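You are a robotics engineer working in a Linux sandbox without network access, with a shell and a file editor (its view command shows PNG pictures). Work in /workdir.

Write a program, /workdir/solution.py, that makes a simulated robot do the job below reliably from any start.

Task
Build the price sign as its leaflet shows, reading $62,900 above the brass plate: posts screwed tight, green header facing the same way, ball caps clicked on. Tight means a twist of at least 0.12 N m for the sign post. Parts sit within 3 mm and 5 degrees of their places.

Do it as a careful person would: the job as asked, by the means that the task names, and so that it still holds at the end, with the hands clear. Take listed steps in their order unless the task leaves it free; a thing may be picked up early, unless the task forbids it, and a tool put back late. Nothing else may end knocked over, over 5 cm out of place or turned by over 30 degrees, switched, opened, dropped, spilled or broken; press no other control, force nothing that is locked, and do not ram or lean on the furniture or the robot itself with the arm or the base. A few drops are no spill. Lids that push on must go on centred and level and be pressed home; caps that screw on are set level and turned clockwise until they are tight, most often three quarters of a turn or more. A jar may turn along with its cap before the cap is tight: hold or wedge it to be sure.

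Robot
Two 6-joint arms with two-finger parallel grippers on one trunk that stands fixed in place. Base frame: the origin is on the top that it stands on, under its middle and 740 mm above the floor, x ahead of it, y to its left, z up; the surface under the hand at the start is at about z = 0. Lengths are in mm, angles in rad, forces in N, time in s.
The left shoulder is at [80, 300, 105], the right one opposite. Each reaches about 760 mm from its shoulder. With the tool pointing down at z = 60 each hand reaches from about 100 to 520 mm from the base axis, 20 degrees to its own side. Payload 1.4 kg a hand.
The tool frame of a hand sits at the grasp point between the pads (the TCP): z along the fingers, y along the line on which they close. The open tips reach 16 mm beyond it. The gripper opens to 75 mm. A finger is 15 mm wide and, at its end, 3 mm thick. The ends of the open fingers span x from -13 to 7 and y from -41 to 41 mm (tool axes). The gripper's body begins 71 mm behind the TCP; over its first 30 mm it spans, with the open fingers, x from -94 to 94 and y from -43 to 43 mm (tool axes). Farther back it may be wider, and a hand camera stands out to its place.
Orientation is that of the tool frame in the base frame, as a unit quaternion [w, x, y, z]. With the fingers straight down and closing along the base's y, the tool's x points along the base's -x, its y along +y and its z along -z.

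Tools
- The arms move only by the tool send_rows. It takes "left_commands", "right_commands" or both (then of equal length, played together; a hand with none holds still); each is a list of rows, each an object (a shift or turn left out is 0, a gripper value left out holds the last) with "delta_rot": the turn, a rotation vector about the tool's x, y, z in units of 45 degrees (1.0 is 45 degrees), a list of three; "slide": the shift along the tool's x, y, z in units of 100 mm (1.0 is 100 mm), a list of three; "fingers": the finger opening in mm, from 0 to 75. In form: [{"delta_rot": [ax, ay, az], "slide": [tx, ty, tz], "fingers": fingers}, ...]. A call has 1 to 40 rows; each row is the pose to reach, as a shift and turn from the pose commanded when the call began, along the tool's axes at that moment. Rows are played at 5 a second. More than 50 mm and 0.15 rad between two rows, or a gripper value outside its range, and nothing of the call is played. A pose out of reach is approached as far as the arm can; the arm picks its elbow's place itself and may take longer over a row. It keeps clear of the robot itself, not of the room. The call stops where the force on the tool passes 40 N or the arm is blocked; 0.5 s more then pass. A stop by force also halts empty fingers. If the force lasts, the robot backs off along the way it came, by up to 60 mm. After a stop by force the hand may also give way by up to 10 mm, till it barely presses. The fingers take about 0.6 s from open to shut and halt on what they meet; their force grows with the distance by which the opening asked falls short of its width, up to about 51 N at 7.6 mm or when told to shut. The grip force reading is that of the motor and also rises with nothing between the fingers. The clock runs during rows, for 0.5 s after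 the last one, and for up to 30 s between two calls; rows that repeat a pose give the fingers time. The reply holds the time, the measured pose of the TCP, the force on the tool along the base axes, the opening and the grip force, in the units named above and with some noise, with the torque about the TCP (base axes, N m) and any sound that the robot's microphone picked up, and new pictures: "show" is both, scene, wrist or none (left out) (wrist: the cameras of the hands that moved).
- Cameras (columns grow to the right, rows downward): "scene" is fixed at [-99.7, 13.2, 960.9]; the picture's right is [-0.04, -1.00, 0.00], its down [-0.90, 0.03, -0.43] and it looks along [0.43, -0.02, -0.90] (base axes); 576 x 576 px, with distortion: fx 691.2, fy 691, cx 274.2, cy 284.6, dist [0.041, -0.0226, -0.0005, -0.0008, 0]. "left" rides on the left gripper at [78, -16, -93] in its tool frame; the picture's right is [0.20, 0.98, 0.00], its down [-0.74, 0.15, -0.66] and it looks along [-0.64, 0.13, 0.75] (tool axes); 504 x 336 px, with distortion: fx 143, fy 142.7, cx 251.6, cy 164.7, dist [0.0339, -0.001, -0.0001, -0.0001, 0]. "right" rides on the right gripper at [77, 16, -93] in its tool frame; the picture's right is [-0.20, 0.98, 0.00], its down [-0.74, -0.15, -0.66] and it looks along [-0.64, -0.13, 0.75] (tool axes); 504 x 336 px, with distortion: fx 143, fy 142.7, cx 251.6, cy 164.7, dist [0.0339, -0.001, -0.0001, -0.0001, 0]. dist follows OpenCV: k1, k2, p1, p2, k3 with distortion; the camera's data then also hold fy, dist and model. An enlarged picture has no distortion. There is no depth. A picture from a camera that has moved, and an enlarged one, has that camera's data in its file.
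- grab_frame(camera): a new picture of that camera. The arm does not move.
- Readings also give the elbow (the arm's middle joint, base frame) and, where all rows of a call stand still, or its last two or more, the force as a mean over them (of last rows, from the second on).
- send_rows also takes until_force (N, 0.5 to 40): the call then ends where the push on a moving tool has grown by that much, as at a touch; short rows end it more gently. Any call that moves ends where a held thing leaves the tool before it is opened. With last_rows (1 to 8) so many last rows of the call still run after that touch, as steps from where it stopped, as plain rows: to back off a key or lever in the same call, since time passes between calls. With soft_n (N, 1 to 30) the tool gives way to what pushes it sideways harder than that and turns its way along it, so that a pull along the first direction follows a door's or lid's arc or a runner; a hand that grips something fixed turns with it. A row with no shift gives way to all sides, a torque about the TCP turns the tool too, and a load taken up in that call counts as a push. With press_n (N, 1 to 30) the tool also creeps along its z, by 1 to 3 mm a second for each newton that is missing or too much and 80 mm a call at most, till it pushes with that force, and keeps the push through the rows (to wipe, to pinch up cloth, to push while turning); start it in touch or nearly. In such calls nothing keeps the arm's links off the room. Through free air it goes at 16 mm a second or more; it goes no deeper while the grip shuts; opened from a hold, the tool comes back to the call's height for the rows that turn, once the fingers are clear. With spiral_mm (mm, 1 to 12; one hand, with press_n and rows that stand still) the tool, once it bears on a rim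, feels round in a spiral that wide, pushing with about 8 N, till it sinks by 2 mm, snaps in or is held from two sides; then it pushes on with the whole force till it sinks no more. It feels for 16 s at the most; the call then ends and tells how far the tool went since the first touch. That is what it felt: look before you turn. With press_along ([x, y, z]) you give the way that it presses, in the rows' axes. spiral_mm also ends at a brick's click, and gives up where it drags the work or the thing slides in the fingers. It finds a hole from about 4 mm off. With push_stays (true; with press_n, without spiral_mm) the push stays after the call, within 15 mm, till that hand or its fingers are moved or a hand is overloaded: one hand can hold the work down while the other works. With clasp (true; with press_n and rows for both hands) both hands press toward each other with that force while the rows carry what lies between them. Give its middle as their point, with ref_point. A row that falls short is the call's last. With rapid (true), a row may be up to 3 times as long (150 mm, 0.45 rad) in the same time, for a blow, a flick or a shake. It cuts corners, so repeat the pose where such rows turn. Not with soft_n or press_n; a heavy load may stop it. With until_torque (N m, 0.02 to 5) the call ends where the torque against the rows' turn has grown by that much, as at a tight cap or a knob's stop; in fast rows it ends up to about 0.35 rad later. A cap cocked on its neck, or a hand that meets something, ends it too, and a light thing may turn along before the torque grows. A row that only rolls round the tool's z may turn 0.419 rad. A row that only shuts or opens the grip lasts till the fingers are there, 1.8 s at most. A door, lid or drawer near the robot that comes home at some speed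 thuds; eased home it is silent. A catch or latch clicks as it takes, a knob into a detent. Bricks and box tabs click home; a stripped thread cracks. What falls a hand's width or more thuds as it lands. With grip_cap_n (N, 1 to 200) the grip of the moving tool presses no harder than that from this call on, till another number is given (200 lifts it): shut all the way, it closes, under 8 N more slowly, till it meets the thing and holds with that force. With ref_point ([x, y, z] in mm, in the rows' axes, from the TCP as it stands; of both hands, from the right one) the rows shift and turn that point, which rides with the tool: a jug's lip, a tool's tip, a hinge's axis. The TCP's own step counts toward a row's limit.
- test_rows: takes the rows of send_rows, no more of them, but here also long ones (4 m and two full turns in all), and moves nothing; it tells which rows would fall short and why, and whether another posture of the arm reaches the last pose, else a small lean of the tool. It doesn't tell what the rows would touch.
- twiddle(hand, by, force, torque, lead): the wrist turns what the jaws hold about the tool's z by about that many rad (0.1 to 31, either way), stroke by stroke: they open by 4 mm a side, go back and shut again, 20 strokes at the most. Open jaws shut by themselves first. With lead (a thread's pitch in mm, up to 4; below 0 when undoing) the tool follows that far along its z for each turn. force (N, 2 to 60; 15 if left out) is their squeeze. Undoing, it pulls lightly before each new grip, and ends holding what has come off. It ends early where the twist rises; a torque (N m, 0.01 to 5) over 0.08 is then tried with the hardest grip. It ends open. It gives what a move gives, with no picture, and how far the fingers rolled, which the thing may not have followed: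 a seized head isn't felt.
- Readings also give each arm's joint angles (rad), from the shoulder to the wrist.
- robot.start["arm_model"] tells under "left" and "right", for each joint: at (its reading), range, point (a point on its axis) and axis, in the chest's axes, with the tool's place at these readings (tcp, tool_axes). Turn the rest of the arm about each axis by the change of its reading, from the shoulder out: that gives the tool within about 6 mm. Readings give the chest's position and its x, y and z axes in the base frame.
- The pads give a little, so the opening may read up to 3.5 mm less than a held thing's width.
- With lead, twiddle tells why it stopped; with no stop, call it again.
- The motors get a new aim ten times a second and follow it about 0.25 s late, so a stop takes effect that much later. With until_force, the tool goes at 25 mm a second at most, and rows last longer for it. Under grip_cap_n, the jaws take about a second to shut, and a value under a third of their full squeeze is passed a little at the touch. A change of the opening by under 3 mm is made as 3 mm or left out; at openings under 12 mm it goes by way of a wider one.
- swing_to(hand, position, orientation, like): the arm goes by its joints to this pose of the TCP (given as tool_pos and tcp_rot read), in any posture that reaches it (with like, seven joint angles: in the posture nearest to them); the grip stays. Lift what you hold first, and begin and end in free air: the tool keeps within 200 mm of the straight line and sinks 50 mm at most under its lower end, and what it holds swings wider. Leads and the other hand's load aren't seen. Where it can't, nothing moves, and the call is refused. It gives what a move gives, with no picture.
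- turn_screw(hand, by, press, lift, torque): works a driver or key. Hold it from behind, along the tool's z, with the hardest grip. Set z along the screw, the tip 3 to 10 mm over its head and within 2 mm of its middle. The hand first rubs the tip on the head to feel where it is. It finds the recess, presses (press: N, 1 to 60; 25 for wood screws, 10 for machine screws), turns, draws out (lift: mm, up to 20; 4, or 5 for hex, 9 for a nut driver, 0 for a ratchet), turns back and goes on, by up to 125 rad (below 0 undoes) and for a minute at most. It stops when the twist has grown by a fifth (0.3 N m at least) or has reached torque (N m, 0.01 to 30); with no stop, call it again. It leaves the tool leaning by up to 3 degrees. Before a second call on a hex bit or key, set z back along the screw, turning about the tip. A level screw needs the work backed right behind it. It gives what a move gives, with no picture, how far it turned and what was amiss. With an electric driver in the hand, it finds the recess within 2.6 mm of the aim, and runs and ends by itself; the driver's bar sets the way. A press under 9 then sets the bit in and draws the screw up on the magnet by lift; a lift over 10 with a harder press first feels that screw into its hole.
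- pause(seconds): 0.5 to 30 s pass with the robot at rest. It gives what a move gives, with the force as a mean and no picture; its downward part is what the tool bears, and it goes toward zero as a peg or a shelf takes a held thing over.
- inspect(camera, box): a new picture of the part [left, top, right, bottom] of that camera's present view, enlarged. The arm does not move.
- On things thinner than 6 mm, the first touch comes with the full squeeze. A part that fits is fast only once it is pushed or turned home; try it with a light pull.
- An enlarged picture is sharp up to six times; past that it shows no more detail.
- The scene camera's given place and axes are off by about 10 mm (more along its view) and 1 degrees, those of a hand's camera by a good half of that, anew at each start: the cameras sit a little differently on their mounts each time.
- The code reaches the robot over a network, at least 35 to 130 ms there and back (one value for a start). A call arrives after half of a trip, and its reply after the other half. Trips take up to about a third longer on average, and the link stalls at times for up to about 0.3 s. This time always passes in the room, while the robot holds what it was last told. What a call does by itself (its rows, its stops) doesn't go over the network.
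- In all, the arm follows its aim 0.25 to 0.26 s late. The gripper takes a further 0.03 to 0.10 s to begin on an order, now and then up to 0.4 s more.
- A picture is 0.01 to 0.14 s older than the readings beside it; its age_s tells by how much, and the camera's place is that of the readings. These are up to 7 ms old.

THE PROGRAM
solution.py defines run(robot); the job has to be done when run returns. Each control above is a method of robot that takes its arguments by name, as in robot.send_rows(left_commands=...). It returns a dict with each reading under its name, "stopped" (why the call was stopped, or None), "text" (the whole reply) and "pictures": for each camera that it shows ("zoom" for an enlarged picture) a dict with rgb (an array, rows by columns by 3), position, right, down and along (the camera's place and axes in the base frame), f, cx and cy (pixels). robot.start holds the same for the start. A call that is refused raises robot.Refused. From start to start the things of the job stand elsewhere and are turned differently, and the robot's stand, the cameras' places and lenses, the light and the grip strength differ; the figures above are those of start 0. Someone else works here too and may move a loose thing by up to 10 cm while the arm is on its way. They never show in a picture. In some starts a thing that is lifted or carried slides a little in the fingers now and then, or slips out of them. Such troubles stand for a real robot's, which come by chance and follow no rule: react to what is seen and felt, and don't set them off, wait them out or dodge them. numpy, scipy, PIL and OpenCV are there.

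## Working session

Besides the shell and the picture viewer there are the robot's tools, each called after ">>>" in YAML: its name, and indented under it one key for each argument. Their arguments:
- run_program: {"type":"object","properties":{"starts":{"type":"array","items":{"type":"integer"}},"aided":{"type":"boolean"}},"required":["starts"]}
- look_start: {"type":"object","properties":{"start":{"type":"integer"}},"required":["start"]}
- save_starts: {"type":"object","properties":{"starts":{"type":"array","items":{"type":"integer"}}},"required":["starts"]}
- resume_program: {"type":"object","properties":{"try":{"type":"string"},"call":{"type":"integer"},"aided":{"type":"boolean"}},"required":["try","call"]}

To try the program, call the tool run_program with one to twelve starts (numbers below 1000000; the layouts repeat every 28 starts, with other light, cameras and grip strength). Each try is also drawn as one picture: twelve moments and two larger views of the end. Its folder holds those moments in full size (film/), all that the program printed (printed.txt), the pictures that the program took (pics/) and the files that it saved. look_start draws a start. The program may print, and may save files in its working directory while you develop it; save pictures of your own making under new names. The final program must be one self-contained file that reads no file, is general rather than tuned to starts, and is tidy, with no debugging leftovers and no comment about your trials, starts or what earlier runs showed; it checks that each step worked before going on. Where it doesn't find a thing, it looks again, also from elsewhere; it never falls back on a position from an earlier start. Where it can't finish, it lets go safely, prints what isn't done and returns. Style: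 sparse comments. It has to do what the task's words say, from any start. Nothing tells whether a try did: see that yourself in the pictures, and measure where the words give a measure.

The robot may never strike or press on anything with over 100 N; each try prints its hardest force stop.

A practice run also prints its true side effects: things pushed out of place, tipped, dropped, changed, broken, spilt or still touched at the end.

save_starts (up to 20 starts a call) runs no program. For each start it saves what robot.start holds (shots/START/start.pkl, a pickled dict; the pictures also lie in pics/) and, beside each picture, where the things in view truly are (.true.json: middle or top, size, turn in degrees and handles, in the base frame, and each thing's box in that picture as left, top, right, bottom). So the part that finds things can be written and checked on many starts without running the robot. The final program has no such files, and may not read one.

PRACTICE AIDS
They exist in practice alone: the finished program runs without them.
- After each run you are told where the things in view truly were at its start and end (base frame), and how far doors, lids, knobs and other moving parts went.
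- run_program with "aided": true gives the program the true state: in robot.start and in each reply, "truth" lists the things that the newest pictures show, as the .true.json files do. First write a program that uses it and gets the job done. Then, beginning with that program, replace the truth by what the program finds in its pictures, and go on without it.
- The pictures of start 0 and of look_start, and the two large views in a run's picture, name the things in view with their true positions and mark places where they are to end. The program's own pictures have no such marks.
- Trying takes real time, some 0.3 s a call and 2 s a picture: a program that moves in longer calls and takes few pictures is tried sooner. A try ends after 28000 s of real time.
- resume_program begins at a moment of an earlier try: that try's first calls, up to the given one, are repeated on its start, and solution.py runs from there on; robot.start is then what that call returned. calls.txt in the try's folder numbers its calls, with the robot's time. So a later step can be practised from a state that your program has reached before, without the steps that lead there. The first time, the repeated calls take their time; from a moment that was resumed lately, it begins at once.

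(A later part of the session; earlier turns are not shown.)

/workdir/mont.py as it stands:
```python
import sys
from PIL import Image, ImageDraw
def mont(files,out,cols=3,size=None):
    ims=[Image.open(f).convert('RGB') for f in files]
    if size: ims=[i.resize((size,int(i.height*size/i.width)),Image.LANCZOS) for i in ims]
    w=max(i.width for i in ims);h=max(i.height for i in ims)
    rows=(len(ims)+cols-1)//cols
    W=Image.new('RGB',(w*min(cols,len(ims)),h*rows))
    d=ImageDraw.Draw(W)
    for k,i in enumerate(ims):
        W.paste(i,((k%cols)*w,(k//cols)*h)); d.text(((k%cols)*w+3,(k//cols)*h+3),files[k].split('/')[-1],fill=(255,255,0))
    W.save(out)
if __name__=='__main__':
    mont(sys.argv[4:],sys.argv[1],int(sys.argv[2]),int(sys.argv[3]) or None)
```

>>> run_program:
  starts: [281,292,300,303,304,293]

```text
start 281: the program ran to its end; ended at 1132 s after 963 calls; force stops 0; side effects: none; picture: runs/034_start281/film.png
truly, at the start (base frame, mm): sign plinth middle [197.0, 20.0, 19.0], turned 96.0 degrees; zero tile middle [372.0, 190.0, 38.0], turned -87.0 degrees; nine tile middle [375.0, 138.0, 38.0], turned -87.0 degrees; dollar tile middle [380.0, 34.0, 38.0], turned -87.0 degrees; two tile middle [383.0, -18.0, 38.0], turned -87.0 degrees; zero tile middle [385.0, -70.0, 38.0], turned -87.0 degrees; six tile middle [391.0, -173.0, 38.0], turned -87.0 degrees; sign header middle [452.0, 5.0, 40.0], turned -90.0 degrees; sign post middle [286.0, 195.0, 47.0], turned -65.0 degrees; sign post middle [399.0, -250.0, 47.0], turned -106.0 degrees; ball cap middle [506.0, 197.0, 12.0], turned -91.0 degrees; ball cap middle [293.0, -59.0, 12.0], turned -166.0 degrees; light bulb middle [420.0, 462.0, 38.0], turned -90.0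 degrees; three tile middle [388.0, -121.0, 38.0], turned -87.0 degrees; five tile middle [377.0, 86.0, 38.0], turned -87.0 degrees; light bulb middle [420.0, 510.0, 38.0], turned -90.0 degrees
truly, at the end (base frame, mm): sign plinth middle [194.0, 20.0, 19.0], turned 97.0 degrees; zero tile middle [186.0, 90.0, 45.0], turned 97.0 degrees; nine tile middle [192.0, 43.0, 45.0], turned 97.0 degrees; dollar tile middle [209.0, -97.0, 45.0], turned 96.0 degrees; two tile middle [198.0, -3.0, 45.0], turned 97.0 degrees; zero tile middle [181.0, 136.0, 45.0], turned 97.0 degrees; six tile middle [203.0, -51.0, 45.0], turned 97.0 degrees; sign header middle [194.0, 19.0, 136.0], turned 97.0 degrees; sign post middle [175.0, 180.0, 73.0], turned -35.0 degrees; sign post middle [214.0, -141.0, 73.0], turned -132.0 degrees; ball cap middle [175.0, 180.0, 127.0], turned 114.0 degrees; ball cap middle [214.0, -141.0, 127.0], turned 144.0 degrees; reflector middle [285.0, 485.0, 20.0], turned -90.0 degrees; light bulb middle [420.0, 462.0, 38.0], turned -90.0 degrees; bulb block middle [420.0, 510.0, 9.0], turned -90.0 degrees
The sign is built.

start 292: the program ran to its end; ended at 1239 s after 1000 calls; force stops 0; side effects: none; picture: runs/034_start292/film.png
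truly, at the start (base frame, mm): sign plinth middle [203.0, -14.0, 19.0], turned 110.0 degrees; zero tile middle [397.0, 190.0, 38.0], turned -88.0 degrees; nine tile middle [399.0, 138.0, 38.0], turned -88.0 degrees; dollar tile middle [402.0, 34.0, 38.0], turned -88.0 degrees; two tile middle [403.0, -18.0, 38.0], turned -88.0 degrees; zero tile middle [404.0, -70.0, 38.0], turned -88.0 degrees; six tile middle [407.0, -174.0, 38.0], turned -88.0 degrees; sign header middle [470.0, 71.0, 40.0], turned -89.0 degrees; sign post middle [341.0, 165.0, 47.0], turned -58.0 degrees; sign post middle [445.0, -243.0, 47.0], turned -94.0 degrees; ball cap middle [119.0, 217.0, 12.0], turned -78.0 degrees; ball cap middle [258.0, -319.0, 12.0], turned 160.0 degrees; light bulb middle [420.0, 462.0, 38.0], turned -90.0 degrees; three tile middle [406.0, -122.0, 38.0], turned -88.0 degrees; five tile middle [400.0, 86.0, 38.0], turned -88.0 degrees; light bulb middle [420.0, 510.0, 38.0], turned -90.0 degrees
truly, at the end (base frame, mm): sign plinth middle [202.0, -14.0, 19.0], turned 110.0 degrees; zero tile middle [163.0, 97.0, 45.0], turned 110.0 degrees; nine tile middle [194.0, 8.0, 45.0], turned 110.0 degrees; dollar tile middle [242.0, -124.0, 45.0], turned 110.0 degrees; two tile middle [210.0, -36.0, 45.0], turned 110.0 degrees; zero tile middle [178.0, 52.0, 45.0], turned 110.0 degrees; six tile middle [227.0, -80.0, 45.0], turned 110.0 degrees; sign header middle [202.0, -14.0, 136.0], turned 110.0 degrees; sign post middle [147.0, 138.0, 73.0], turned -104.0 degrees; sign post middle [257.0, -166.0, 73.0], turned -23.0 degrees; ball cap middle [147.0, 138.0, 127.0], turned 121.0 degrees; ball cap middle [257.0, -166.0, 127.0], turned -115.0 degrees; reflector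 middle [285.0, 485.0, 20.0], turned -90.0 degrees; light bulb middle [420.0, 462.0, 38.0], turned -90.0 degrees; bulb block middle [420.0, 510.0, 9.0], turned -90.0 degrees
Setback with 0 steps done: the right arm was stopped: stopped in row 12 (right hand): the held thing left the tool; the commanded pose is now the measured one
The sign is built.

start 300: the program ran to its end; ended at 1050 s after 893 calls; force stops 0; side effects: none; picture: runs/034_start300/film.png
truly, at the start (base frame, mm): sign plinth middle [176.0, -55.0, 19.0], turned -73.0 degrees; zero tile middle [374.0, 66.0, 38.0], turned -98.0 degrees; nine tile middle [367.0, 15.0, 38.0], turned -98.0 degrees; dollar tile middle [353.0, -88.0, 38.0], turned -98.0 degrees; two tile middle [346.0, -140.0, 38.0], turned -98.0 degrees; zero tile middle [339.0, -191.0, 38.0], turned -98.0 degrees; six tile middle [324.0, -294.0, 38.0], turned -98.0 degrees; sign header middle [464.0, -202.0, 40.0], turned -92.0 degrees; sign post middle [485.0, 48.0, 47.0], turned -112.0 degrees; sign post middle [244.0, -381.0, 47.0], turned -112.0 degrees; ball cap middle [467.0, 200.0, 12.0], turned 132.0 degrees; ball cap middle [147.0, -307.0, 12.0], turned 84.0 degrees; light bulb middle [420.0, 362.0, 38.0], turned -90.0 degrees; three tile middle [331.0, -243.0, 38.0], turned -98.0 degrees; light bulb middle [420.0, 410.0, 38.0], turned -90.0 degrees; bulb block middle [420.0, 410.0, 9.0], turned -90.0 degrees
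truly, at the end (base frame, mm): sign plinth middle [176.0, -56.0, 19.0], turned -73.0 degrees; zero tile middle [209.0, -169.0, 45.0], turned -74.0 degrees; sign header middle [176.0, -55.0, 136.0], turned -73.0 degrees; sign post middle [222.0, -211.0, 73.0], turned -137.0 degrees; ball cap middle [129.0, 99.0, 127.0], turned 78.0 degrees; ball cap middle [222.0, -211.0, 127.0], turned 155.0 degrees; lamp pan middle [305.0, 610.0, 15.0], turned -90.0 degrees; light bulb middle [420.0, 458.0, 38.0], turned -90.0 degrees; reflector middle [285.0, 385.0, 20.0], turned -90.0 degrees; light bulb middle [420.0, 410.0, 38.0], turned -90.0 degrees; bulb block middle [420.0, 410.0, 9.0], turned -90.0 degrees; light bulb middle [420.0, 362.0, 38.0], turned -90.0 degrees
Setback with 10 steps done: the cap is not where it was
The sign is built.

start 303: the program ran to its end; ended at 1106 s after 915 calls; force stops 0; side effects: none; picture: runs/034_start303/film.png
truly, at the start (base frame, mm): sign plinth middle [219.0, 41.0, 19.0], turned 91.0 degrees; zero tile middle [342.0, 220.0, 38.0], turned -91.0 degrees; nine tile middle [341.0, 168.0, 38.0], turned -91.0 degrees; dollar tile middle [340.0, 65.0, 38.0], turned -91.0 degrees; two tile middle [339.0, 13.0, 38.0], turned -91.0 degrees; zero tile middle [338.0, -39.0, 38.0], turned -91.0 degrees; six tile middle [336.0, -143.0, 38.0], turned -91.0 degrees; sign header middle [445.0, -166.0, 40.0], turned -83.0 degrees; sign post middle [418.0, 272.0, 47.0], turned -70.0 degrees; sign post middle [231.0, -192.0, 47.0], turned -77.0 degrees; ball cap middle [416.0, 54.0, 12.0], turned 143.0 degrees; ball cap middle [324.0, -229.0, 12.0], turned 178.0 degrees; light bulb middle [420.0, 462.0, 38.0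], turned -90.0 degrees; five tile middle [341.0, 117.0, 38.0], turned -91.0 degrees; light bulb middle [420.0, 510.0, 38.0], turned -90.0 degrees; three tile middle [337.0, -91.0, 38.0], turned -91.0 degrees
truly, at the end (base frame, mm): sign plinth middle [219.0, 42.0, 19.0], turned 92.0 degrees; zero tile middle [217.0, 112.0, 45.0], turned 92.0 degrees; nine tile middle [219.0, 66.0, 45.0], turned 92.0 degrees; dollar tile middle [222.0, -75.0, 45.0], turned 92.0 degrees; two tile middle [220.0, 18.0, 45.0], turned 91.0 degrees; zero tile middle [216.0, 160.0, 45.0], turned 92.0 degrees; six tile middle [222.0, -29.0, 45.0], turned 92.0 degrees; sign header middle [219.0, 43.0, 136.0], turned 91.0 degrees; sign post middle [214.0, 204.0, 73.0], turned -89.0 degrees; sign post middle [223.0, -120.0, 73.0], turned -51.0 degrees; ball cap middle [214.0, 204.0, 127.0], turned 123.0 degrees; ball cap middle [223.0, -120.0, 127.0], turned -116.0 degrees; reflector middle [285.0, 485.0, 20.0], turned -90.0 degrees; bulb block middle [420.0, 510.0, 9.0], turned -90.0 degrees
The sign is built.

start 304: the program ran to its end; ended at 1138 s after 929 calls; force stops 0; side effects: none; picture: runs/034_start304/film.png
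truly, at the start (base frame, mm): sign plinth middle [171.0, -84.0, 19.0], turned 86.0 degrees; zero tile middle [344.0, 73.0, 38.0], turned -91.0 degrees; nine tile middle [343.0, 21.0, 38.0], turned -91.0 degrees; dollar tile middle [341.0, -83.0, 38.0], turned -91.0 degrees; two tile middle [340.0, -135.0, 38.0], turned -91.0 degrees; zero tile middle [339.0, -187.0, 38.0], turned -91.0 degrees; six tile middle [337.0, -291.0, 38.0], turned -91.0 degrees; sign header middle [431.0, -71.0, 40.0], turned 94.0 degrees; sign post middle [457.0, 140.0, 47.0], turned -79.0 degrees; sign post middle [365.0, -378.0, 47.0], turned -64.0 degrees; ball cap middle [126.0, 137.0, 12.0], turned -44.0 degrees; ball cap middle [274.0, -180.0, 12.0], turned 147.0 degrees; light bulb middle [420.0, 362.0, 38.0], turned -90.0 degrees; three tile middle [338.0, -239.0, 38.0], turned -91.0 degrees; light bulb middle [420.0, 410.0, 38.0], turned -90.0 degrees; bulb block middle [420.0, 410.0, 9.0], turned -90.0 degrees
truly, at the end (base frame, mm): sign plinth middle [171.0, -85.0, 19.0], turned 86.0 degrees; zero tile middle [177.0, -14.0, 45.0], turned 86.0 degrees; nine tile middle [174.0, -62.0, 45.0], turned 85.0 degrees; dollar tile middle [164.0, -202.0, 45.0], turned 86.0 degrees; two tile middle [170.0, -108.0, 45.0], turned 86.0 degrees; zero tile middle [181.0, 33.0, 45.0], turned 86.0 degrees; six tile middle [167.0, -155.0, 45.0], turned 86.0 degrees; sign header middle [171.0, -84.0, 136.0], turned 86.0 degrees; sign post middle [183.0, 77.0, 73.0], turned 167.0 degrees; sign post middle [160.0, -246.0, 73.0], turned 50.0 degrees; ball cap middle [160.0, -246.0, 127.0], turned 23.0 degrees; ball cap middle [183.0, 77.0, 127.0], turned 132.0 degrees; reflector middle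 [285.0, 385.0, 20.0], turned -90.0 degrees; bulb block middle [420.0, 410.0, 9.0], turned -90.0 degrees
Setback with 9 steps done: the left arm was stopped: stopped in row 19 (left hand): the held thing left the tool; the commanded pose is now the measured one
The sign is built.

start 293: the program ran to its end; ended at 901 s after 745 calls; force stops 0; side effects: none; picture: runs/034_start293/film.png
truly, at the start (base frame, mm): sign plinth middle [221.0, 40.0, 19.0], turned -94.0 degrees; zero tile middle [320.0, 199.0, 38.0], turned -90.0 degrees; nine tile middle [320.0, 147.0, 38.0], turned -90.0 degrees; dollar tile middle [321.0, 43.0, 38.0], turned -90.0 degrees; two tile middle [321.0, -9.0, 38.0], turned -90.0 degrees; zero tile middle [321.0, -61.0, 38.0], turned -90.0 degrees; six tile middle [322.0, -165.0, 38.0], turned -90.0 degrees; sign header middle [390.0, 151.0, 40.0], turned 93.0 degrees; sign post middle [230.0, 298.0, 47.0], turned -77.0 degrees; sign post middle [335.0, -234.0, 47.0], turned -128.0 degrees; ball cap middle [97.0, 66.0, 12.0], turned -94.0 degrees; ball cap middle [48.0, -140.0, 12.0], turned 63.0 degrees; light bulb middle [370.0, 462.0, 38.0], turned -90.0 degrees; three tile middle [322.0, -113.0, 38.0], turned -90.0 degrees; light bulb middle [370.0, 510.0, 38.0], turned -90.0 degrees; five tile middle [321.0, 95.0, 38.0], turned -90.0 degrees
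truly, at the end (base frame, mm): sign plinth middle [221.0, 40.0, 19.0], turned -94.0 degrees; zero tile middle [213.0, -77.0, 45.0], turned -93.0 degrees; nine tile middle [219.0, 17.0, 45.0], turned -93.0 degrees; dollar tile middle [227.0, 158.0, 45.0], turned -93.0 degrees; two tile middle [222.0, 63.0, 45.0], turned -94.0 degrees; zero tile middle [216.0, -31.0, 45.0], turned -94.0 degrees; six tile middle [224.0, 111.0, 45.0], turned -93.0 degrees; sign header middle [220.0, 40.0, 136.0], turned -94.0 degrees; sign post middle [231.0, 202.0, 73.0], turned -104.0 degrees; sign post middle [211.0, -122.0, 73.0], turned -82.0 degrees; ball cap middle [231.0, 202.0, 127.0], turned 101.0 degrees; ball cap middle [211.0, -122.0, 127.0], turned -94.0 degrees; reflector middle [235.0, 485.0, 20.0], turned -90.0 degrees; light bulb middle [370.0, 462.0, 38.0], turned -90.0 degrees; bulb block middle [370.0, 510.0, 9.0], turned -90.0 degrees; leaflet middle [569.0, 710.0, 133.0], turned -90.0 degrees
The sign is built.
```

```bash
cd /workdir && export OMP_NUM_THREADS=1 OPENBLAS_NUM_THREADS=1 && cat dev/side.py && python3 dev/side.py 034_start281,194,20,97 034_start292,202,-14,110 034_start300,176,-56,-73 034_start303,219,42,92 034_start304,171,-85,86 034_start293,221,40,-94; for s in 281 292 300 303 304 293; do echo == $s; cat runs/034_start$s/printed.txt; ls runs/034_start$s; done
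```

```text
import sys,glob,json,re,numpy as np,cv2
# rectify the front of the sign from the late hand pictures that see it best
rows=[]
for arg in sys.argv[1:]:
    run,x,y,yaw=arg.split(',');c=np.array([float(x),float(y),0]);a=np.radians(float(yaw))
    ex=np.array([np.cos(a),np.sin(a),0]);ey=np.array([-np.sin(a),np.cos(a),0])
    files=sorted(glob.glob(f'/workdir/runs/{run}/pics/*.json'),key=lambda f:int(re.findall(r'(\d+)_',f.split('/')[-1])[0]))
    cand=[]
    for f in files[int(len(files)*.55):]:
        d=json.load(open(f))
        if 'position' not in d: continue
        o=np.array(d['position']);R=np.array([d['right'],d['down'],d['along']]);im=cv2.imread(f[:-5]+'.png')
        u,v=np.meshgrid(np.arange(-190,190,.7),np.arange(185,0,-.7))
        P=c+u[...,None]*ex-4*ey+v[...,None]*np.array([0,0,1]);q=(P-o)@R.T;n=q[...,:2]/np.maximum(q[...,2:],1)
        k=d.get('dist') or [0,0];r2=(n**2).sum(-1,keepdims=True);px=n*(1+k[0]*r2+k[1]*r2**2)*d['f']+[d['cx'],d['cy']]
        ok=(q[...,2]>5)&(px>0).all(-1)&(px[...,0]<im.shape[1])&(px[...,1]<im.shape[0])
        front=-(o-c)@ey; w=cv2.remap(im,px[...,0].astype('f4'),px[...,1].astype('f4'),cv2.INTER_CUBIC)*ok[...,None]
        band=(v>30)&(v<78)&(abs(u)<140);g=w.mean(-1)
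        score=front/np.linalg.norm(o-c-[0,0,50])*ok[band].mean()*(g[band]>70).mean()
        cand.append((score,f,w))
    cand.sort(key=lambda t:-t[0]);row=[]
    for s,f,w in cand[:9:3]:
        w=(255*(w/255)**.7).astype('u1');cv2.putText(w,run[-3:]+' '+f.split('/')[-1][:-5],(3,14),0,.5,(0,255,255));row.append(w)
    rows.append(np.hstack(row))
cv2.imwrite('/workdir/v/a.png',np.vstack(rows))
== 281
The sign is built.
calls.txt
film
film.png
pics
printed.txt
solution.py
== 292
Setback with 0 steps done: the right arm was stopped: stopped in row 12 (right hand): the held thing left the tool; the commanded pose is now the measured one
The sign is built.
calls.txt
film
film.png
pics
printed.txt
solution.py
== 300
Setback with 10 steps done: the cap is not where it was
The sign is built.
calls.txt
film
film.png
pics
printed.txt
solution.py
== 303
The sign is built.
calls.txt
film
film.png
pics
printed.txt
solution.py
== 304
Setback with 9 steps done: the left arm was stopped: stopped in row 19 (left hand): the held thing left the tool; the commanded pose is now the measured one
The sign is built.
calls.txt
film
film.png
pics
printed.txt
solution.py
== 293
The sign is built.
calls.txt
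film
film.png
pics
printed.txt
solution.py
```

View /workdir/runs/034_start300/film.png

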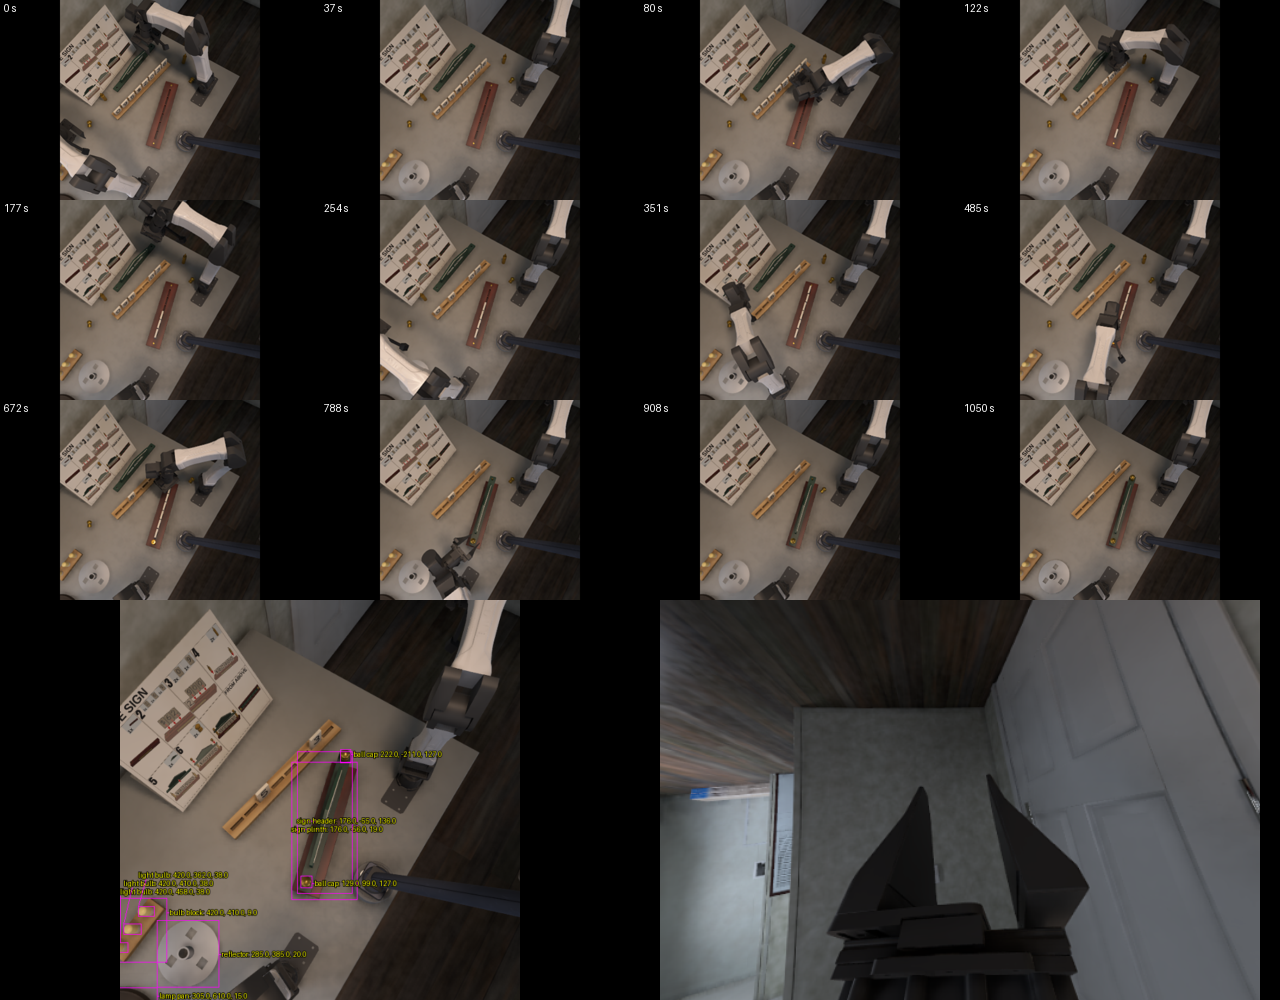

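View /workdir/v/a.png

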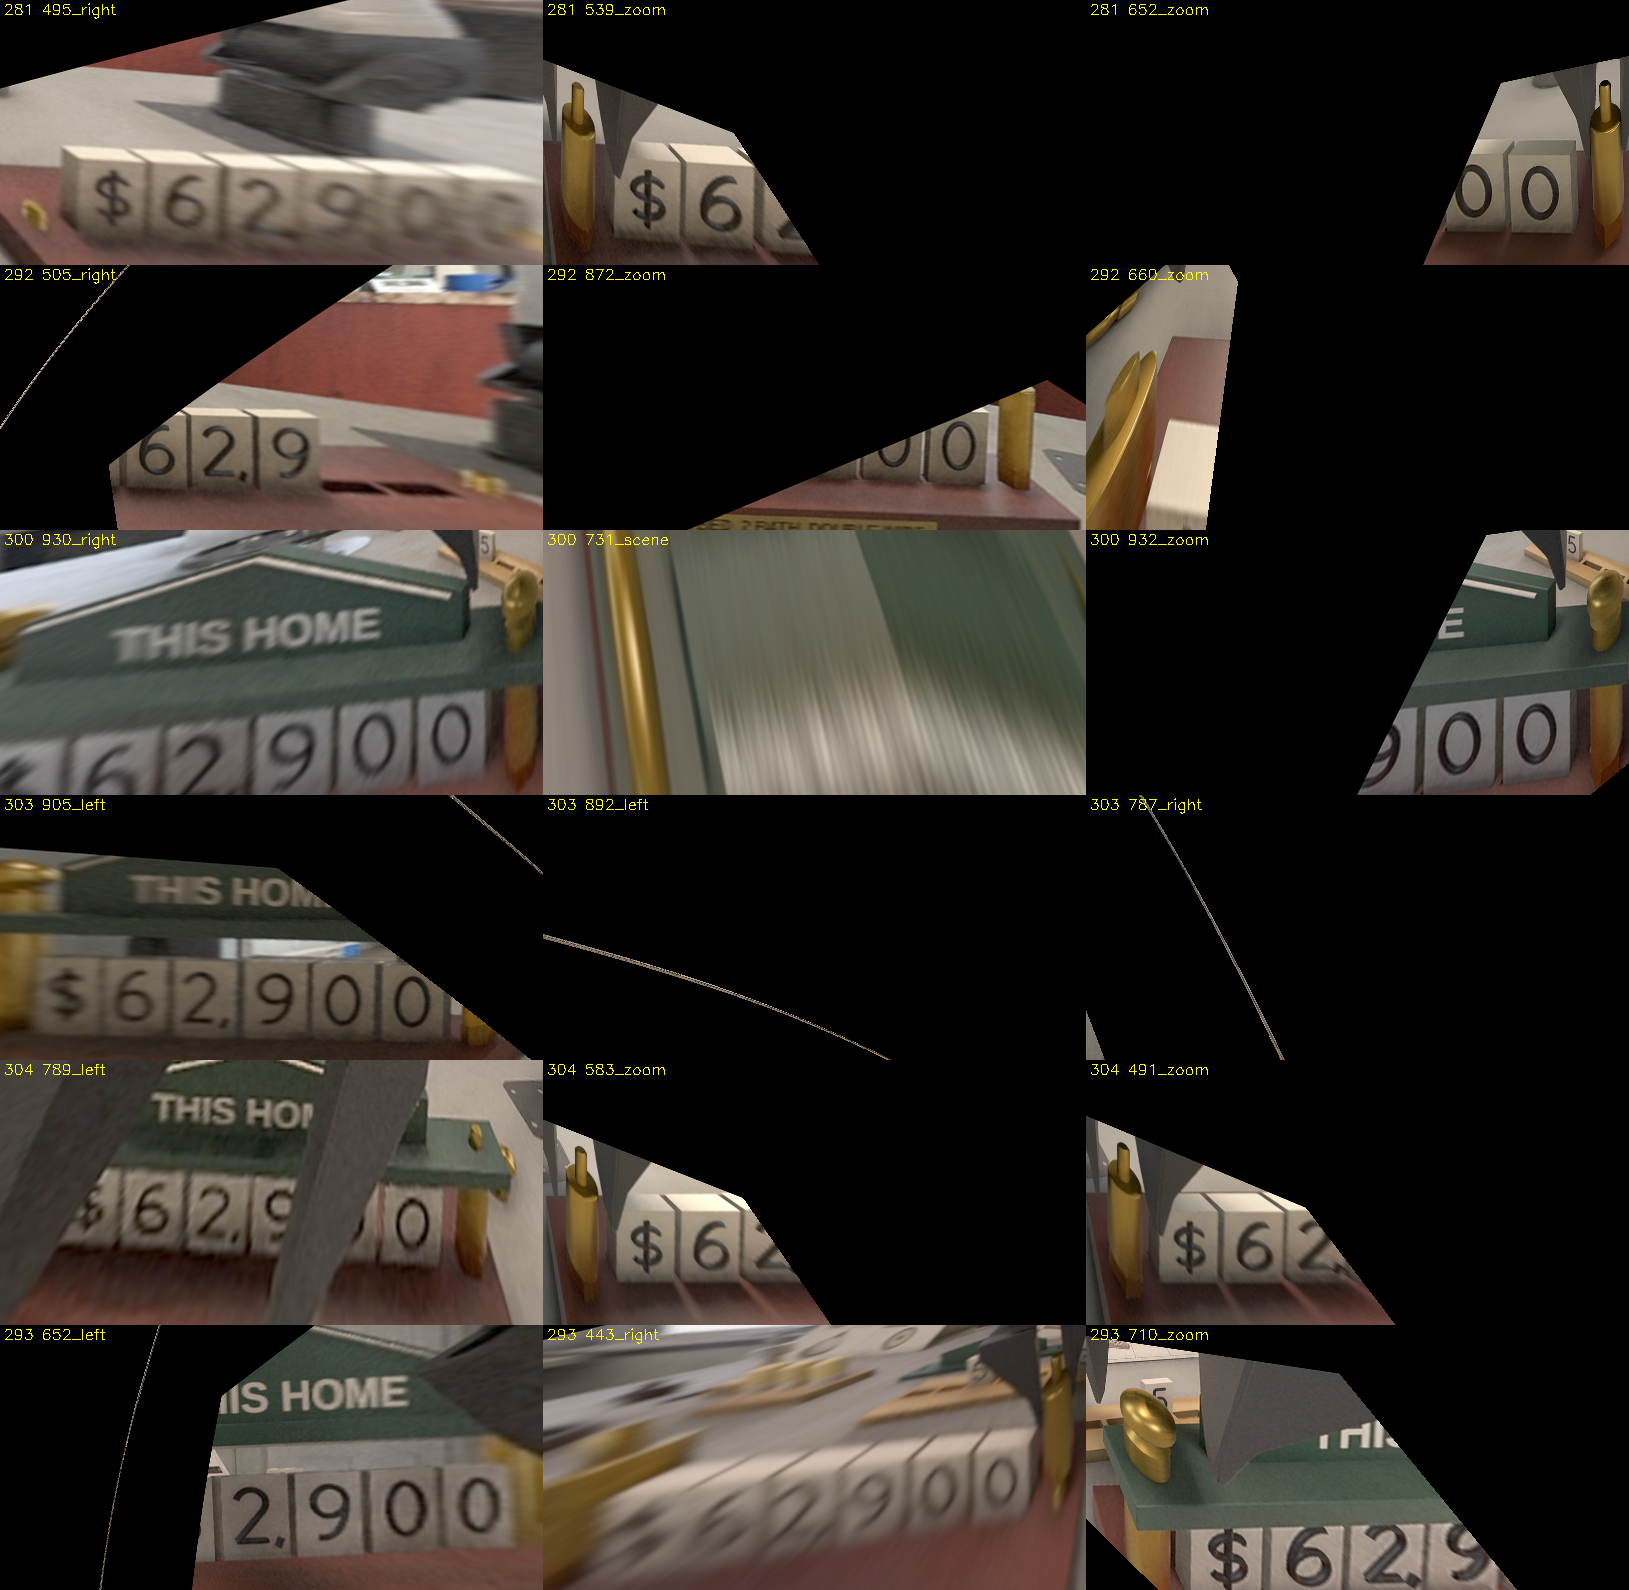

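```bash
cd /workdir && head -c 1200 runs/034_start292/calls.txt; echo; echo ...; for d in runs/033_start* runs/034_start*; do echo "== $d"; grep -n -i -E "left the tool|thud|crack|click|snap" $d/calls.txt | cut -c1-220 | head -12; done
```

```text
1 0.2 s inspect
2 4.6 s send_rows
3 4.7 s inspect
4 9.4 s send_rows
5 10.9 s pause
6 11.0 s grab_frame
7 11.6 s inspect
8 12.2 s inspect
9 12.6 s inspect
10 12.7 s inspect
11 13.7 s inspect
12 14.9 s inspect
13 16.0 s inspect
14 18.2 s test_rows
15 24.8 s send_rows
16 28.2 s send_rows
17 29.0 s inspect
18 34.6 s send_rows
19 34.9 s test_rows
20 38.3 s send_rows
21 41.5 s send_rows
22 42.0 s test_rows
23 46.0 s send_rows
24 50.0 s send_rows
25 51.0 s test_rows
26 55.2 s send_rows
27 59.2 s send_rows
28 59.7 s test_rows
29 63.8 s send_rows
30 67.7 s send_rows
31 68.3 s test_rows
32 70.1 s send_rows
33 75.4 s send_rows
34 80.1 s send_rows
35 80.3 s test_rows
36 83.6 s send_rows
37 86.8 s send_rows
38 87.4 s test_rows
39 89.4 s send_rows
40 89.8 s test_rows
41 91.7 s send_rows
42 92.1 s inspect
43 92.3 s test_rows
44 97.7 s send_rows
45 97.9 s inspect
46 101.4 s send_rows
47 104.6 s send_rows
48 104.9 s test_rows
49 108.1 s send_rows
50 111.1 s send_rows
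51 111.5 s inspect
52 111.9 s inspect
53 115.3 s send_rows
54 118.3 s send_rows
55 118.5 s test_rows
56 122.8 s send_rows
57 127.0 s send_rows
58 127.3 s inspect
59 127.5 s inspect
60 131.8 s send_rows
61 136.0 s send_rows
62 136.1 s t
...
== runs/033_start268
== runs/033_start269
== runs/033_start270
== runs/033_start273
== runs/033_start278
== runs/033_start279
== runs/034_start281
== runs/034_start292
== runs/034_start293
== runs/034_start300
== runs/034_start303
== runs/034_start304
```

```bash
cd /workdir && grep -n -E "twiddle|until_torque|torque|sound|snap|click" solution.py | cut -c1-200
```

```text
958:        self.barred, self.missed, self.snapped, self.least_gap = [], [], False, 0
979:        self.snapped = "snap" in heard or self.snapped and "pop" not in heard
1151:            if self.snapped or sunk - before < 0.6 or norm((start - self.pose)[:2, 3]) > 5:
1873:        if self.arm.snapped or not self.site.entry:
1891:        return self.height() <= slack or self.arm.snapped
2125:            hand.snapped = False
2291:            yield Step(f"{name} cap", bench.caps, None, site, self.push_on, self.click)
2303:        arm.roll(self.roll_range(arm, 20, 1), until_torque=0.1)
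2305:    def meets_torque(self, arm):
2307:        stopped = arm.roll(min(0.5, self.roll_range(arm, 20, 1)), 0.04, until_torque=TWIST)["stopped"]
2308:        return "torque" in (stopped or "")
2318:        """Turn a post stroke by stroke until two slow strokes with the hardest grip meet the torque."""
2330:            if self.meets_torque(arm) and self.meets_torque(arm):
2342:            if not arm.snapped:
2349:        return (seated or landing.arm.snapped) and landing.entered()
2351:    def click(self, cap):
2352:        """Press a cap home with a fresh, straight grip, unless it was heard to snap on."""
2354:            if any(arm.snapped for arm in self.bench.arms):
2357:                raise Trouble("the cap did not click")
```

```bash
cd /workdir && grep -n "^TWIST" solution.py; sed -n 2275,2497p solution.py
```

```text
2268:TWIST = 0.2
        super().__init__(robot)
        self.steps, self.done, self.front_known = list(self.leaflet()), {}, False

    def leaflet(self):
        """The steps in the leaflet's order."""
        bench, plinth = self.bench, self.bench.plinth
        ends, shoulder = (("left", -STUD_X), ("right", STUD_X)), POST_FOOT + POST_SHOULDER
        for k, sign in enumerate(PRICE):
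            site = Site(plinth, plinth_slot(k), PLINTH_TOP - SLOT_FLOOR, FROM_THE_HEAD)
            yield Step(f"tile {k + 1}", bench.tiles, sign, site)
        for name, x in ends:
            site = Site(plinth, shift(x, 0, POST_FOOT), 11.5, [0])
            yield Step(f"{name} post", bench.posts, None, site, self.start_thread, self.tighten)
        yield Step("header", [bench.header], HEADING, Site(plinth, shift(z=shoulder), 24))
        for name, x in ends:
            site = Site(plinth, shift(x, 0, shoulder + BAR), 12)
            yield Step(f"{name} cap", bench.caps, None, site, self.push_on, self.click)

    def roll_range(self, arm, gap, sense):
        """How far the hand can roll one way without meeting anything."""
        angles = sense * np.arange(0.12, np.pi, 0.12)
        q, strain = self.planner.strain(arm, np.array([arm.pose @ turn(Z, angle) for angle in angles]))
        free = np.isfinite(strain) & (self.planner.room(arm, q, gap, self.bench.posts, slack=SLACK) > 0)
        return arm.rollable(angles[:np.argmin(np.r_[free, False])])

    def spin_on(self, arm):
        """A quick stroke with a light grip, which slips before the thread can suffer."""
        arm.grip(0, grip_cap_n=12)
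        arm.roll(self.roll_range(arm, 20, 1), until_torque=0.1)

    def meets_torque(self, arm):
        """A short, slow stroke with the grip as it is; tells whether the twist rose."""
        stopped = arm.roll(min(0.5, self.roll_range(arm, 20, 1)), 0.04, until_torque=TWIST)["stopped"]
        return "torque" in (stopped or "")

    def start_thread(self, landing):
        if seated := landing.lower(slack=8.5):
            self.spin_on(landing.arm)
            landing.jolt()
            landing.look()
        return seated

    def tighten(self, post):
        """Turn a post stroke by stroke until two slow strokes with the hardest grip meet the torque."""
        site, plinth = post.site, self.bench.plinth
        post.attach(plinth, site.rel @ shift(z=3), SCREWED * [1, 1, 3, 1, 1, 1])
        arm = self.return_to(post)
        for _ in range(24):
            arm.roll(self.roll_range(arm, 32, -1), fingers=32)
            plinth.loosen(on_table(1, 0.3))
            post.loosen(doubts(0, 0, 1.5, 0, 0, 0))
            self.look(arm, [post], np.r_[post.points(), apply(post.pose, 45 * np.array([X, Y, -X, -Y]))])
            axis = plinth.pose @ site.rel @ shift(z=70) @ DOWN
            self.go(arm, axis @ turn(Z, yaw_of(inv(axis) @ arm.pose)), hold=1)
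            self.close_on(post, arm)
            if self.meets_torque(arm) and self.meets_torque(arm):
                break
            self.spin_on(arm)
            arm.grip(32)
        else:
            raise Trouble("the post did not get tight")
        plinth.loosen(on_table(1, 0.5))
        self.leave(post, arm)

    @staticmethod
    def press_home(arm, cap):
        for force in (11, 16, 21, 26):
            if not arm.snapped:
                arm.press(cap.pose[:3, 3], force)

    def push_on(self, landing):
        landing.descend(6, depth=-9)
        if seated := landing.sinks_to(8) or landing.feel(8):
            self.press_home(landing.arm, landing.thing)
        return (seated or landing.arm.snapped) and landing.entered()

    def click(self, cap):
        """Press a cap home with a fresh, straight grip, unless it was heard to snap on."""
        for attempt in range(3):
            if any(arm.snapped for arm in self.bench.arms):
                return
            if attempt == 2:
                raise Trouble("the cap did not click")
            arm = self.return_to(cap)
            self.close_on(cap, arm)
            self.press_home(arm, cap)
            cap.loosen(doubts(0, 0, 3, 0, 0, 0))
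            self.bench.plinth.loosen(on_table(1, 0.3))
            self.leave(cap, arm)

    def make_room(self, cap):
        """Move a cap aside early if the growing sign would shut it in."""
        planner = self.planner

        def costs():
            return prices(planner.pickups(cap))

        now = costs()
        planner.foreseen = [(step.parts[0].shape, step.site.anchor.pose @ step.site.rel) for step in self.steps[:-2]]
        shut_in = now and min(costs().values(), default=np.inf) > min(now.values()) + 4
        sites = [step.site for step in self.steps[-2:]]
        site = min(sites, key=lambda site: norm((site.anchor.pose @ site.rel - cap.pose)[:3, 3]))
        plan = shut_in and Transfer(planner, cap).onward(site, now, direct=False)
        planner.foreseen = []
        if plan:
            self.bring(cap, plan[1])

    def choose(self, step):
        free = [part for part in step.parts
                if part.located and (part.sign or part.former_sign) == step.sign and part not in self.done.values()]
        if not free:
            raise Trouble("the part was not found")
        place = (step.site.anchor.pose @ step.site.rel)[:3, 3]
        return min(free, key=lambda part: (part.parent not in self.bench.arms, norm(part.pose[:3, 3] - place)))

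    def perform(self, step):
        part = self.choose(step)
        if part.site is step.site:
            self.look_again(part)
        else:
            self.bring(part, step.site, step.fit)
        if step.fasten:
            step.fasten(part)
        self.confirm(part)
        self.done[step.name] = part

    def look_again(self, part):
        """Look from elsewhere for a part that was missed in its place."""
        pts = apply(part.pose, part.shape.centre + part.shape.radius / 4 * np.array([X, -X, Z, -Z]))
        for arm in self.arms_for(pts):
            if not part.seen:
                part.loosen(doubts(0.5, 0.5, 3, 1, 1, 1))
                self.bench.plinth.loosen(NUDGED)
                pic = self.view(arm, [], pts, Z, self.bench.things)
                part.seen = pic and not self.look(arm, [part], part.points())[1]
        if not part.seen:
            part.lose()
            raise Trouble(f"the {part.name} is not in its place")

    def confirm(self, part):
        """Check that a part is in its place and fully home."""
        self.look_again(part)
        if (part.rel - part.site.rel)[2, 3] > 5:
            part.site = None
            raise Trouble(f"the {part.name} is not fully home")

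    def review(self):
        """With the hands clear, look over all that is built."""
        bench = self.bench
        for arm in bench.arms:
            self.park(arm)
        parts = list(self.done.values())
        pic = bench.zoom(bench.scene, np.vstack([part.points() for part in parts]))
        shares = bench.check([pic], [bench.plinth], parts)
        for name, part in list(self.done.items()):
            part.seen = shares.get(part, 1) > SEEN
            del self.done[name]
            self.confirm(part)
            self.done[name] = part

    def prepare(self):
        """Find the things, and learn what is still unknown about their faces."""
        bench = self.bench
        self.survey()
        if not (bench.plinth.located and bench.rack.located):
            raise Trouble("the plinth and the rack were not both found")
        for arm in bench.arms:
            self.calibrate(arm)
        if not self.front_known:
            self.find_plate()
            self.front_known = True
        for left in (True, False):
            self.read([tile for tile in bench.tiles if tile.parent is bench.rack and (tile.rel[0, 3] < 0) == left])
        for thing in (*bench.tiles, bench.header):
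            if thing.parent is bench.belief and not thing.former_sign:
                self.read([thing])
        for cap in bench.caps:
            if cap.parent is bench.belief and not self.done:
                self.make_room(cap)

    def undone(self):
        return [step for step in self.steps if step.name not in self.done]

    def build(self):
        """Work through the steps; after a setback, look at everything anew and go on."""
        setbacks = Counter()
        self.wake()
        while setbacks[len(self.done)] < 8:
            try:
                self.back_off()
                if setbacks[len(self.done)] > 1:
                    self.empty_hands()
                self.prepare()
                for step in self.undone():
                    self.perform(step)
                return self.review()
            except (Trouble, self.bench.robot.Refused) as trouble:
                print(f"Setback with {len(self.done)} steps done: {trouble}")
                setbacks[len(self.done)] += 1

    def empty_hands(self):
        for arm in self.bench.arms:
            if arm.held:
                self.let_go(arm)

    def finish(self):
        """Leave the hands empty and clear."""
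        self.back_off()
        self.empty_hands()
        for arm in self.bench.arms:
            with contextlib.suppress(Trouble):
                self.park(arm)


def run(robot):
    job = Job(robot)
    for stage in (job.build, job.finish):
        try:
            stage()
        except Exception as error:
            print(f"Broke off: {error!r}")
    undone = [step.name for step in job.undone()]
    print("Not done: " + ", ".join(undone) if undone else "The sign is built.")
```

```bash
cd /workdir && export OMP_NUM_THREADS=1 OPENBLAS_NUM_THREADS=1 && python3 mont.py v/a.png 4 400 $(ls runs/034_start292/film/*.png | head -4) $(ls runs/034_start304/film/*.png | sed -n 8,11p); ls runs/034_start292/film runs/034_start304/film; ls runs/034_start292/pics | sort -n | grep png | head -90 | tr '\n' ' '
```

```text
runs/034_start292/film:
00_0s.png
01_41s.png
02_84s.png
03_143s.png
04_208s.png
05_286s.png
06_412s.png
07_570s.png
08_738s.png
09_909s.png
10_1068s.png
11_1239s.png

runs/034_start304/film:
00_0s.png
01_35s.png
02_80s.png
03_125s.png
04_182s.png
05_263s.png
06_413s.png
07_572s.png
08_752s.png
09_885s.png
10_987s.png
11_1138s.png
000_left.png 000_right.png 000_scene.png 001_zoom.png 003_zoom.png 007_scene.png 008_zoom.png 009_zoom.png 010_zoom.png 011_zoom.png 012_zoom.png 013_zoom.png 014_zoom.png 019_right.png 020_zoom.png 025_left.png 029_left.png 034_left.png 038_left.png 040_left.png 048_right.png 050_right.png 053_right.png 054_zoom.png 056_right.png 058_zoom.png 064_left.png 066_zoom.png 067_zoom.png 073_right.png 075_zoom.png 076_zoom.png 082_left.png 083_zoom.png 084_zoom.png 090_right.png 091_zoom.png 092_zoom.png 096_right.png 097_zoom.png 098_zoom.png 116_right.png 118_zoom.png 121_zoom.png 125_zoom.png 130_right.png 132_zoom.png 135_zoom.png 137_zoom.png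 141_zoom.png 144_zoom.png 157_left.png 160_zoom.png 162_zoom.png 171_left.png 174_zoom.png 176_zoom.png 178_zoom.png 183_zoom.png 187_zoom.png 199_right.png 202_zoom.png 204_zoom.png 213_right.png 219_scene.png 220_zoom.png 221_zoom.png 222_zoom.png 223_zoom.png 224_zoom.png 225_zoom.png 226_zoom.png 227_zoom.png 228_zoom.png 231_right.png 232_zoom.png 238_left.png 240_left.png 242_left.png 248_right.png 250_right.png 253_right.png 257_left.png 258_zoom.png 259_zoom.png 279_right.png 281_zoom.png 283_zoom.png 292_right.png 295_zoom.png 
```

```bash
cd /workdir && export OMP_NUM_THREADS=1 OPENBLAS_NUM_THREADS=1 && ls runs/034_start304/pics | grep scene.png | sort -n | tr '\n' ' '; echo; ls runs/034_start292/pics | grep scene.png | sort -n | tr '\n' ' '; p=runs/034_start292/pics; q=runs/034_start304/pics; ls $q | grep png | sort -n | awk -F_ '$1>700 && $1<860' | tr '\n' ' '; python3 mont.py v/a.png 4 420 $p/199_right.png $p/202_zoom.png $p/213_right.png $p/219_scene.png $p/231_right.png $p/232_zoom.png $p/279_right.png $p/292_right.png
```

```text
000_scene.png 007_scene.png 775_scene.png 
000_scene.png 007_scene.png 219_scene.png 704_zoom.png 713_zoom.png 722_left.png 724_zoom.png 726_zoom.png 735_left.png 737_zoom.png 739_zoom.png 741_zoom.png 744_zoom.png 747_zoom.png 756_left.png 758_zoom.png 760_zoom.png 764_zoom.png 769_left.png 775_scene.png 776_zoom.png 777_zoom.png 778_zoom.png 779_zoom.png 780_zoom.png 783_left.png 784_zoom.png 786_left.png 789_left.png 792_left.png 804_left.png 807_zoom.png 809_zoom.png 813_zoom.png 819_left.png 821_zoom.png 823_zoom.png 825_zoom.png 830_zoom.png 833_zoom.png 843_left.png 845_zoom.png 847_zoom.png 851_zoom.png 857_left.png 
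```

View /workdir/v/a.png

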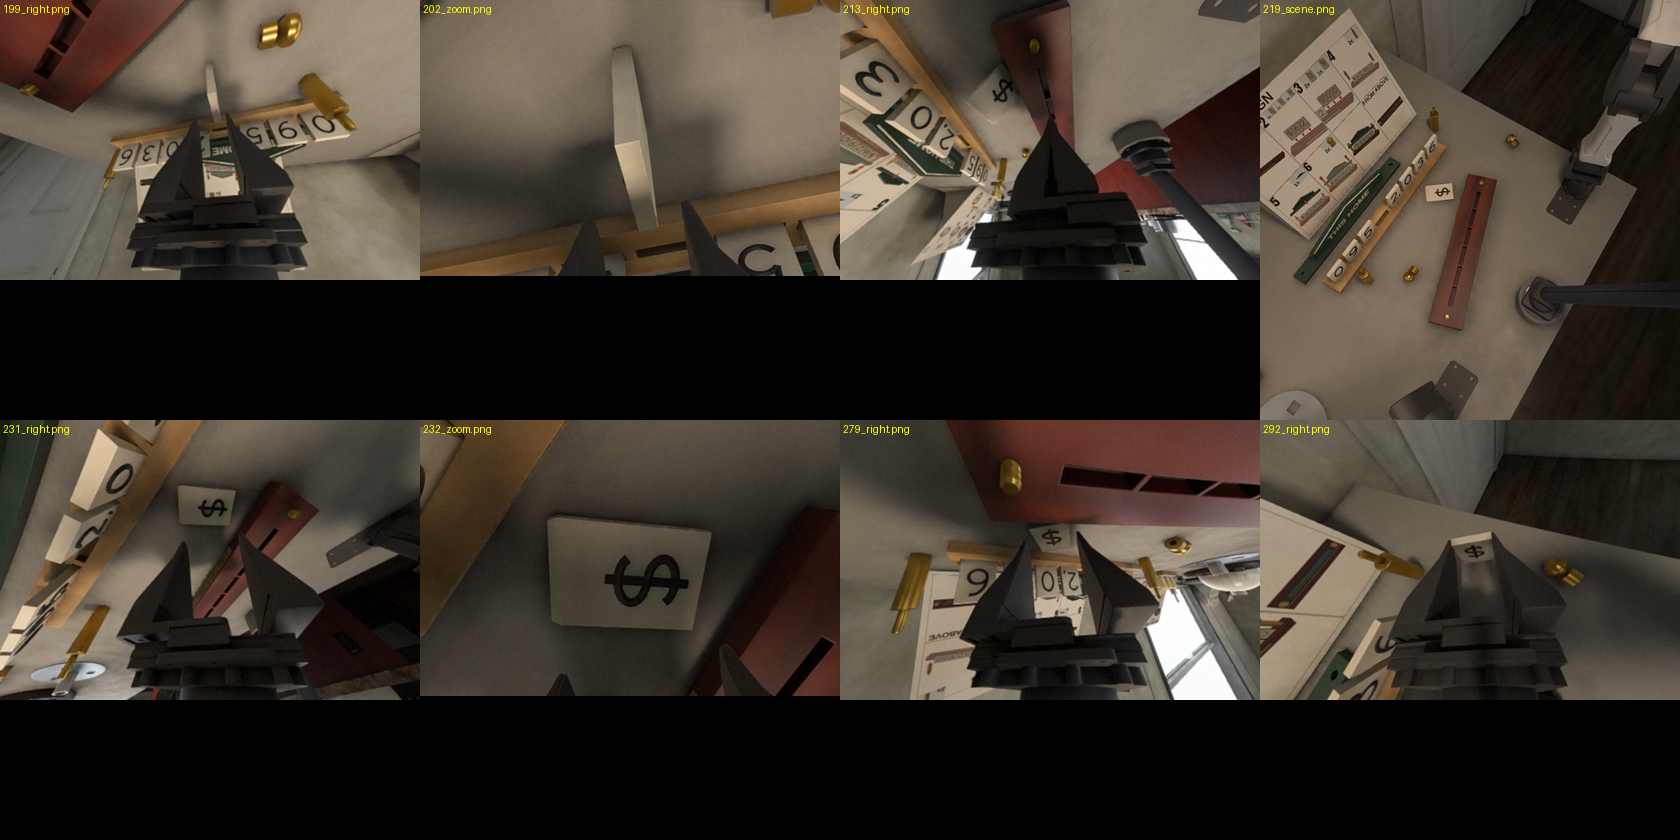

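```bash
cd /workdir && export OMP_NUM_THREADS=1 OPENBLAS_NUM_THREADS=1 && q=runs/034_start304/pics; python3 mont.py v/b.png 4 420 $q/756_left.png $q/764_zoom.png $q/769_left.png $q/775_scene.png $q/783_left.png $q/804_left.png $q/819_left.png runs/034_start304/film/11_1138s.png; cmp solution.py v/final_33.py && cmp solution.py runs/034_start304/solution.py && echo unchanged
```

```text
unchanged
```

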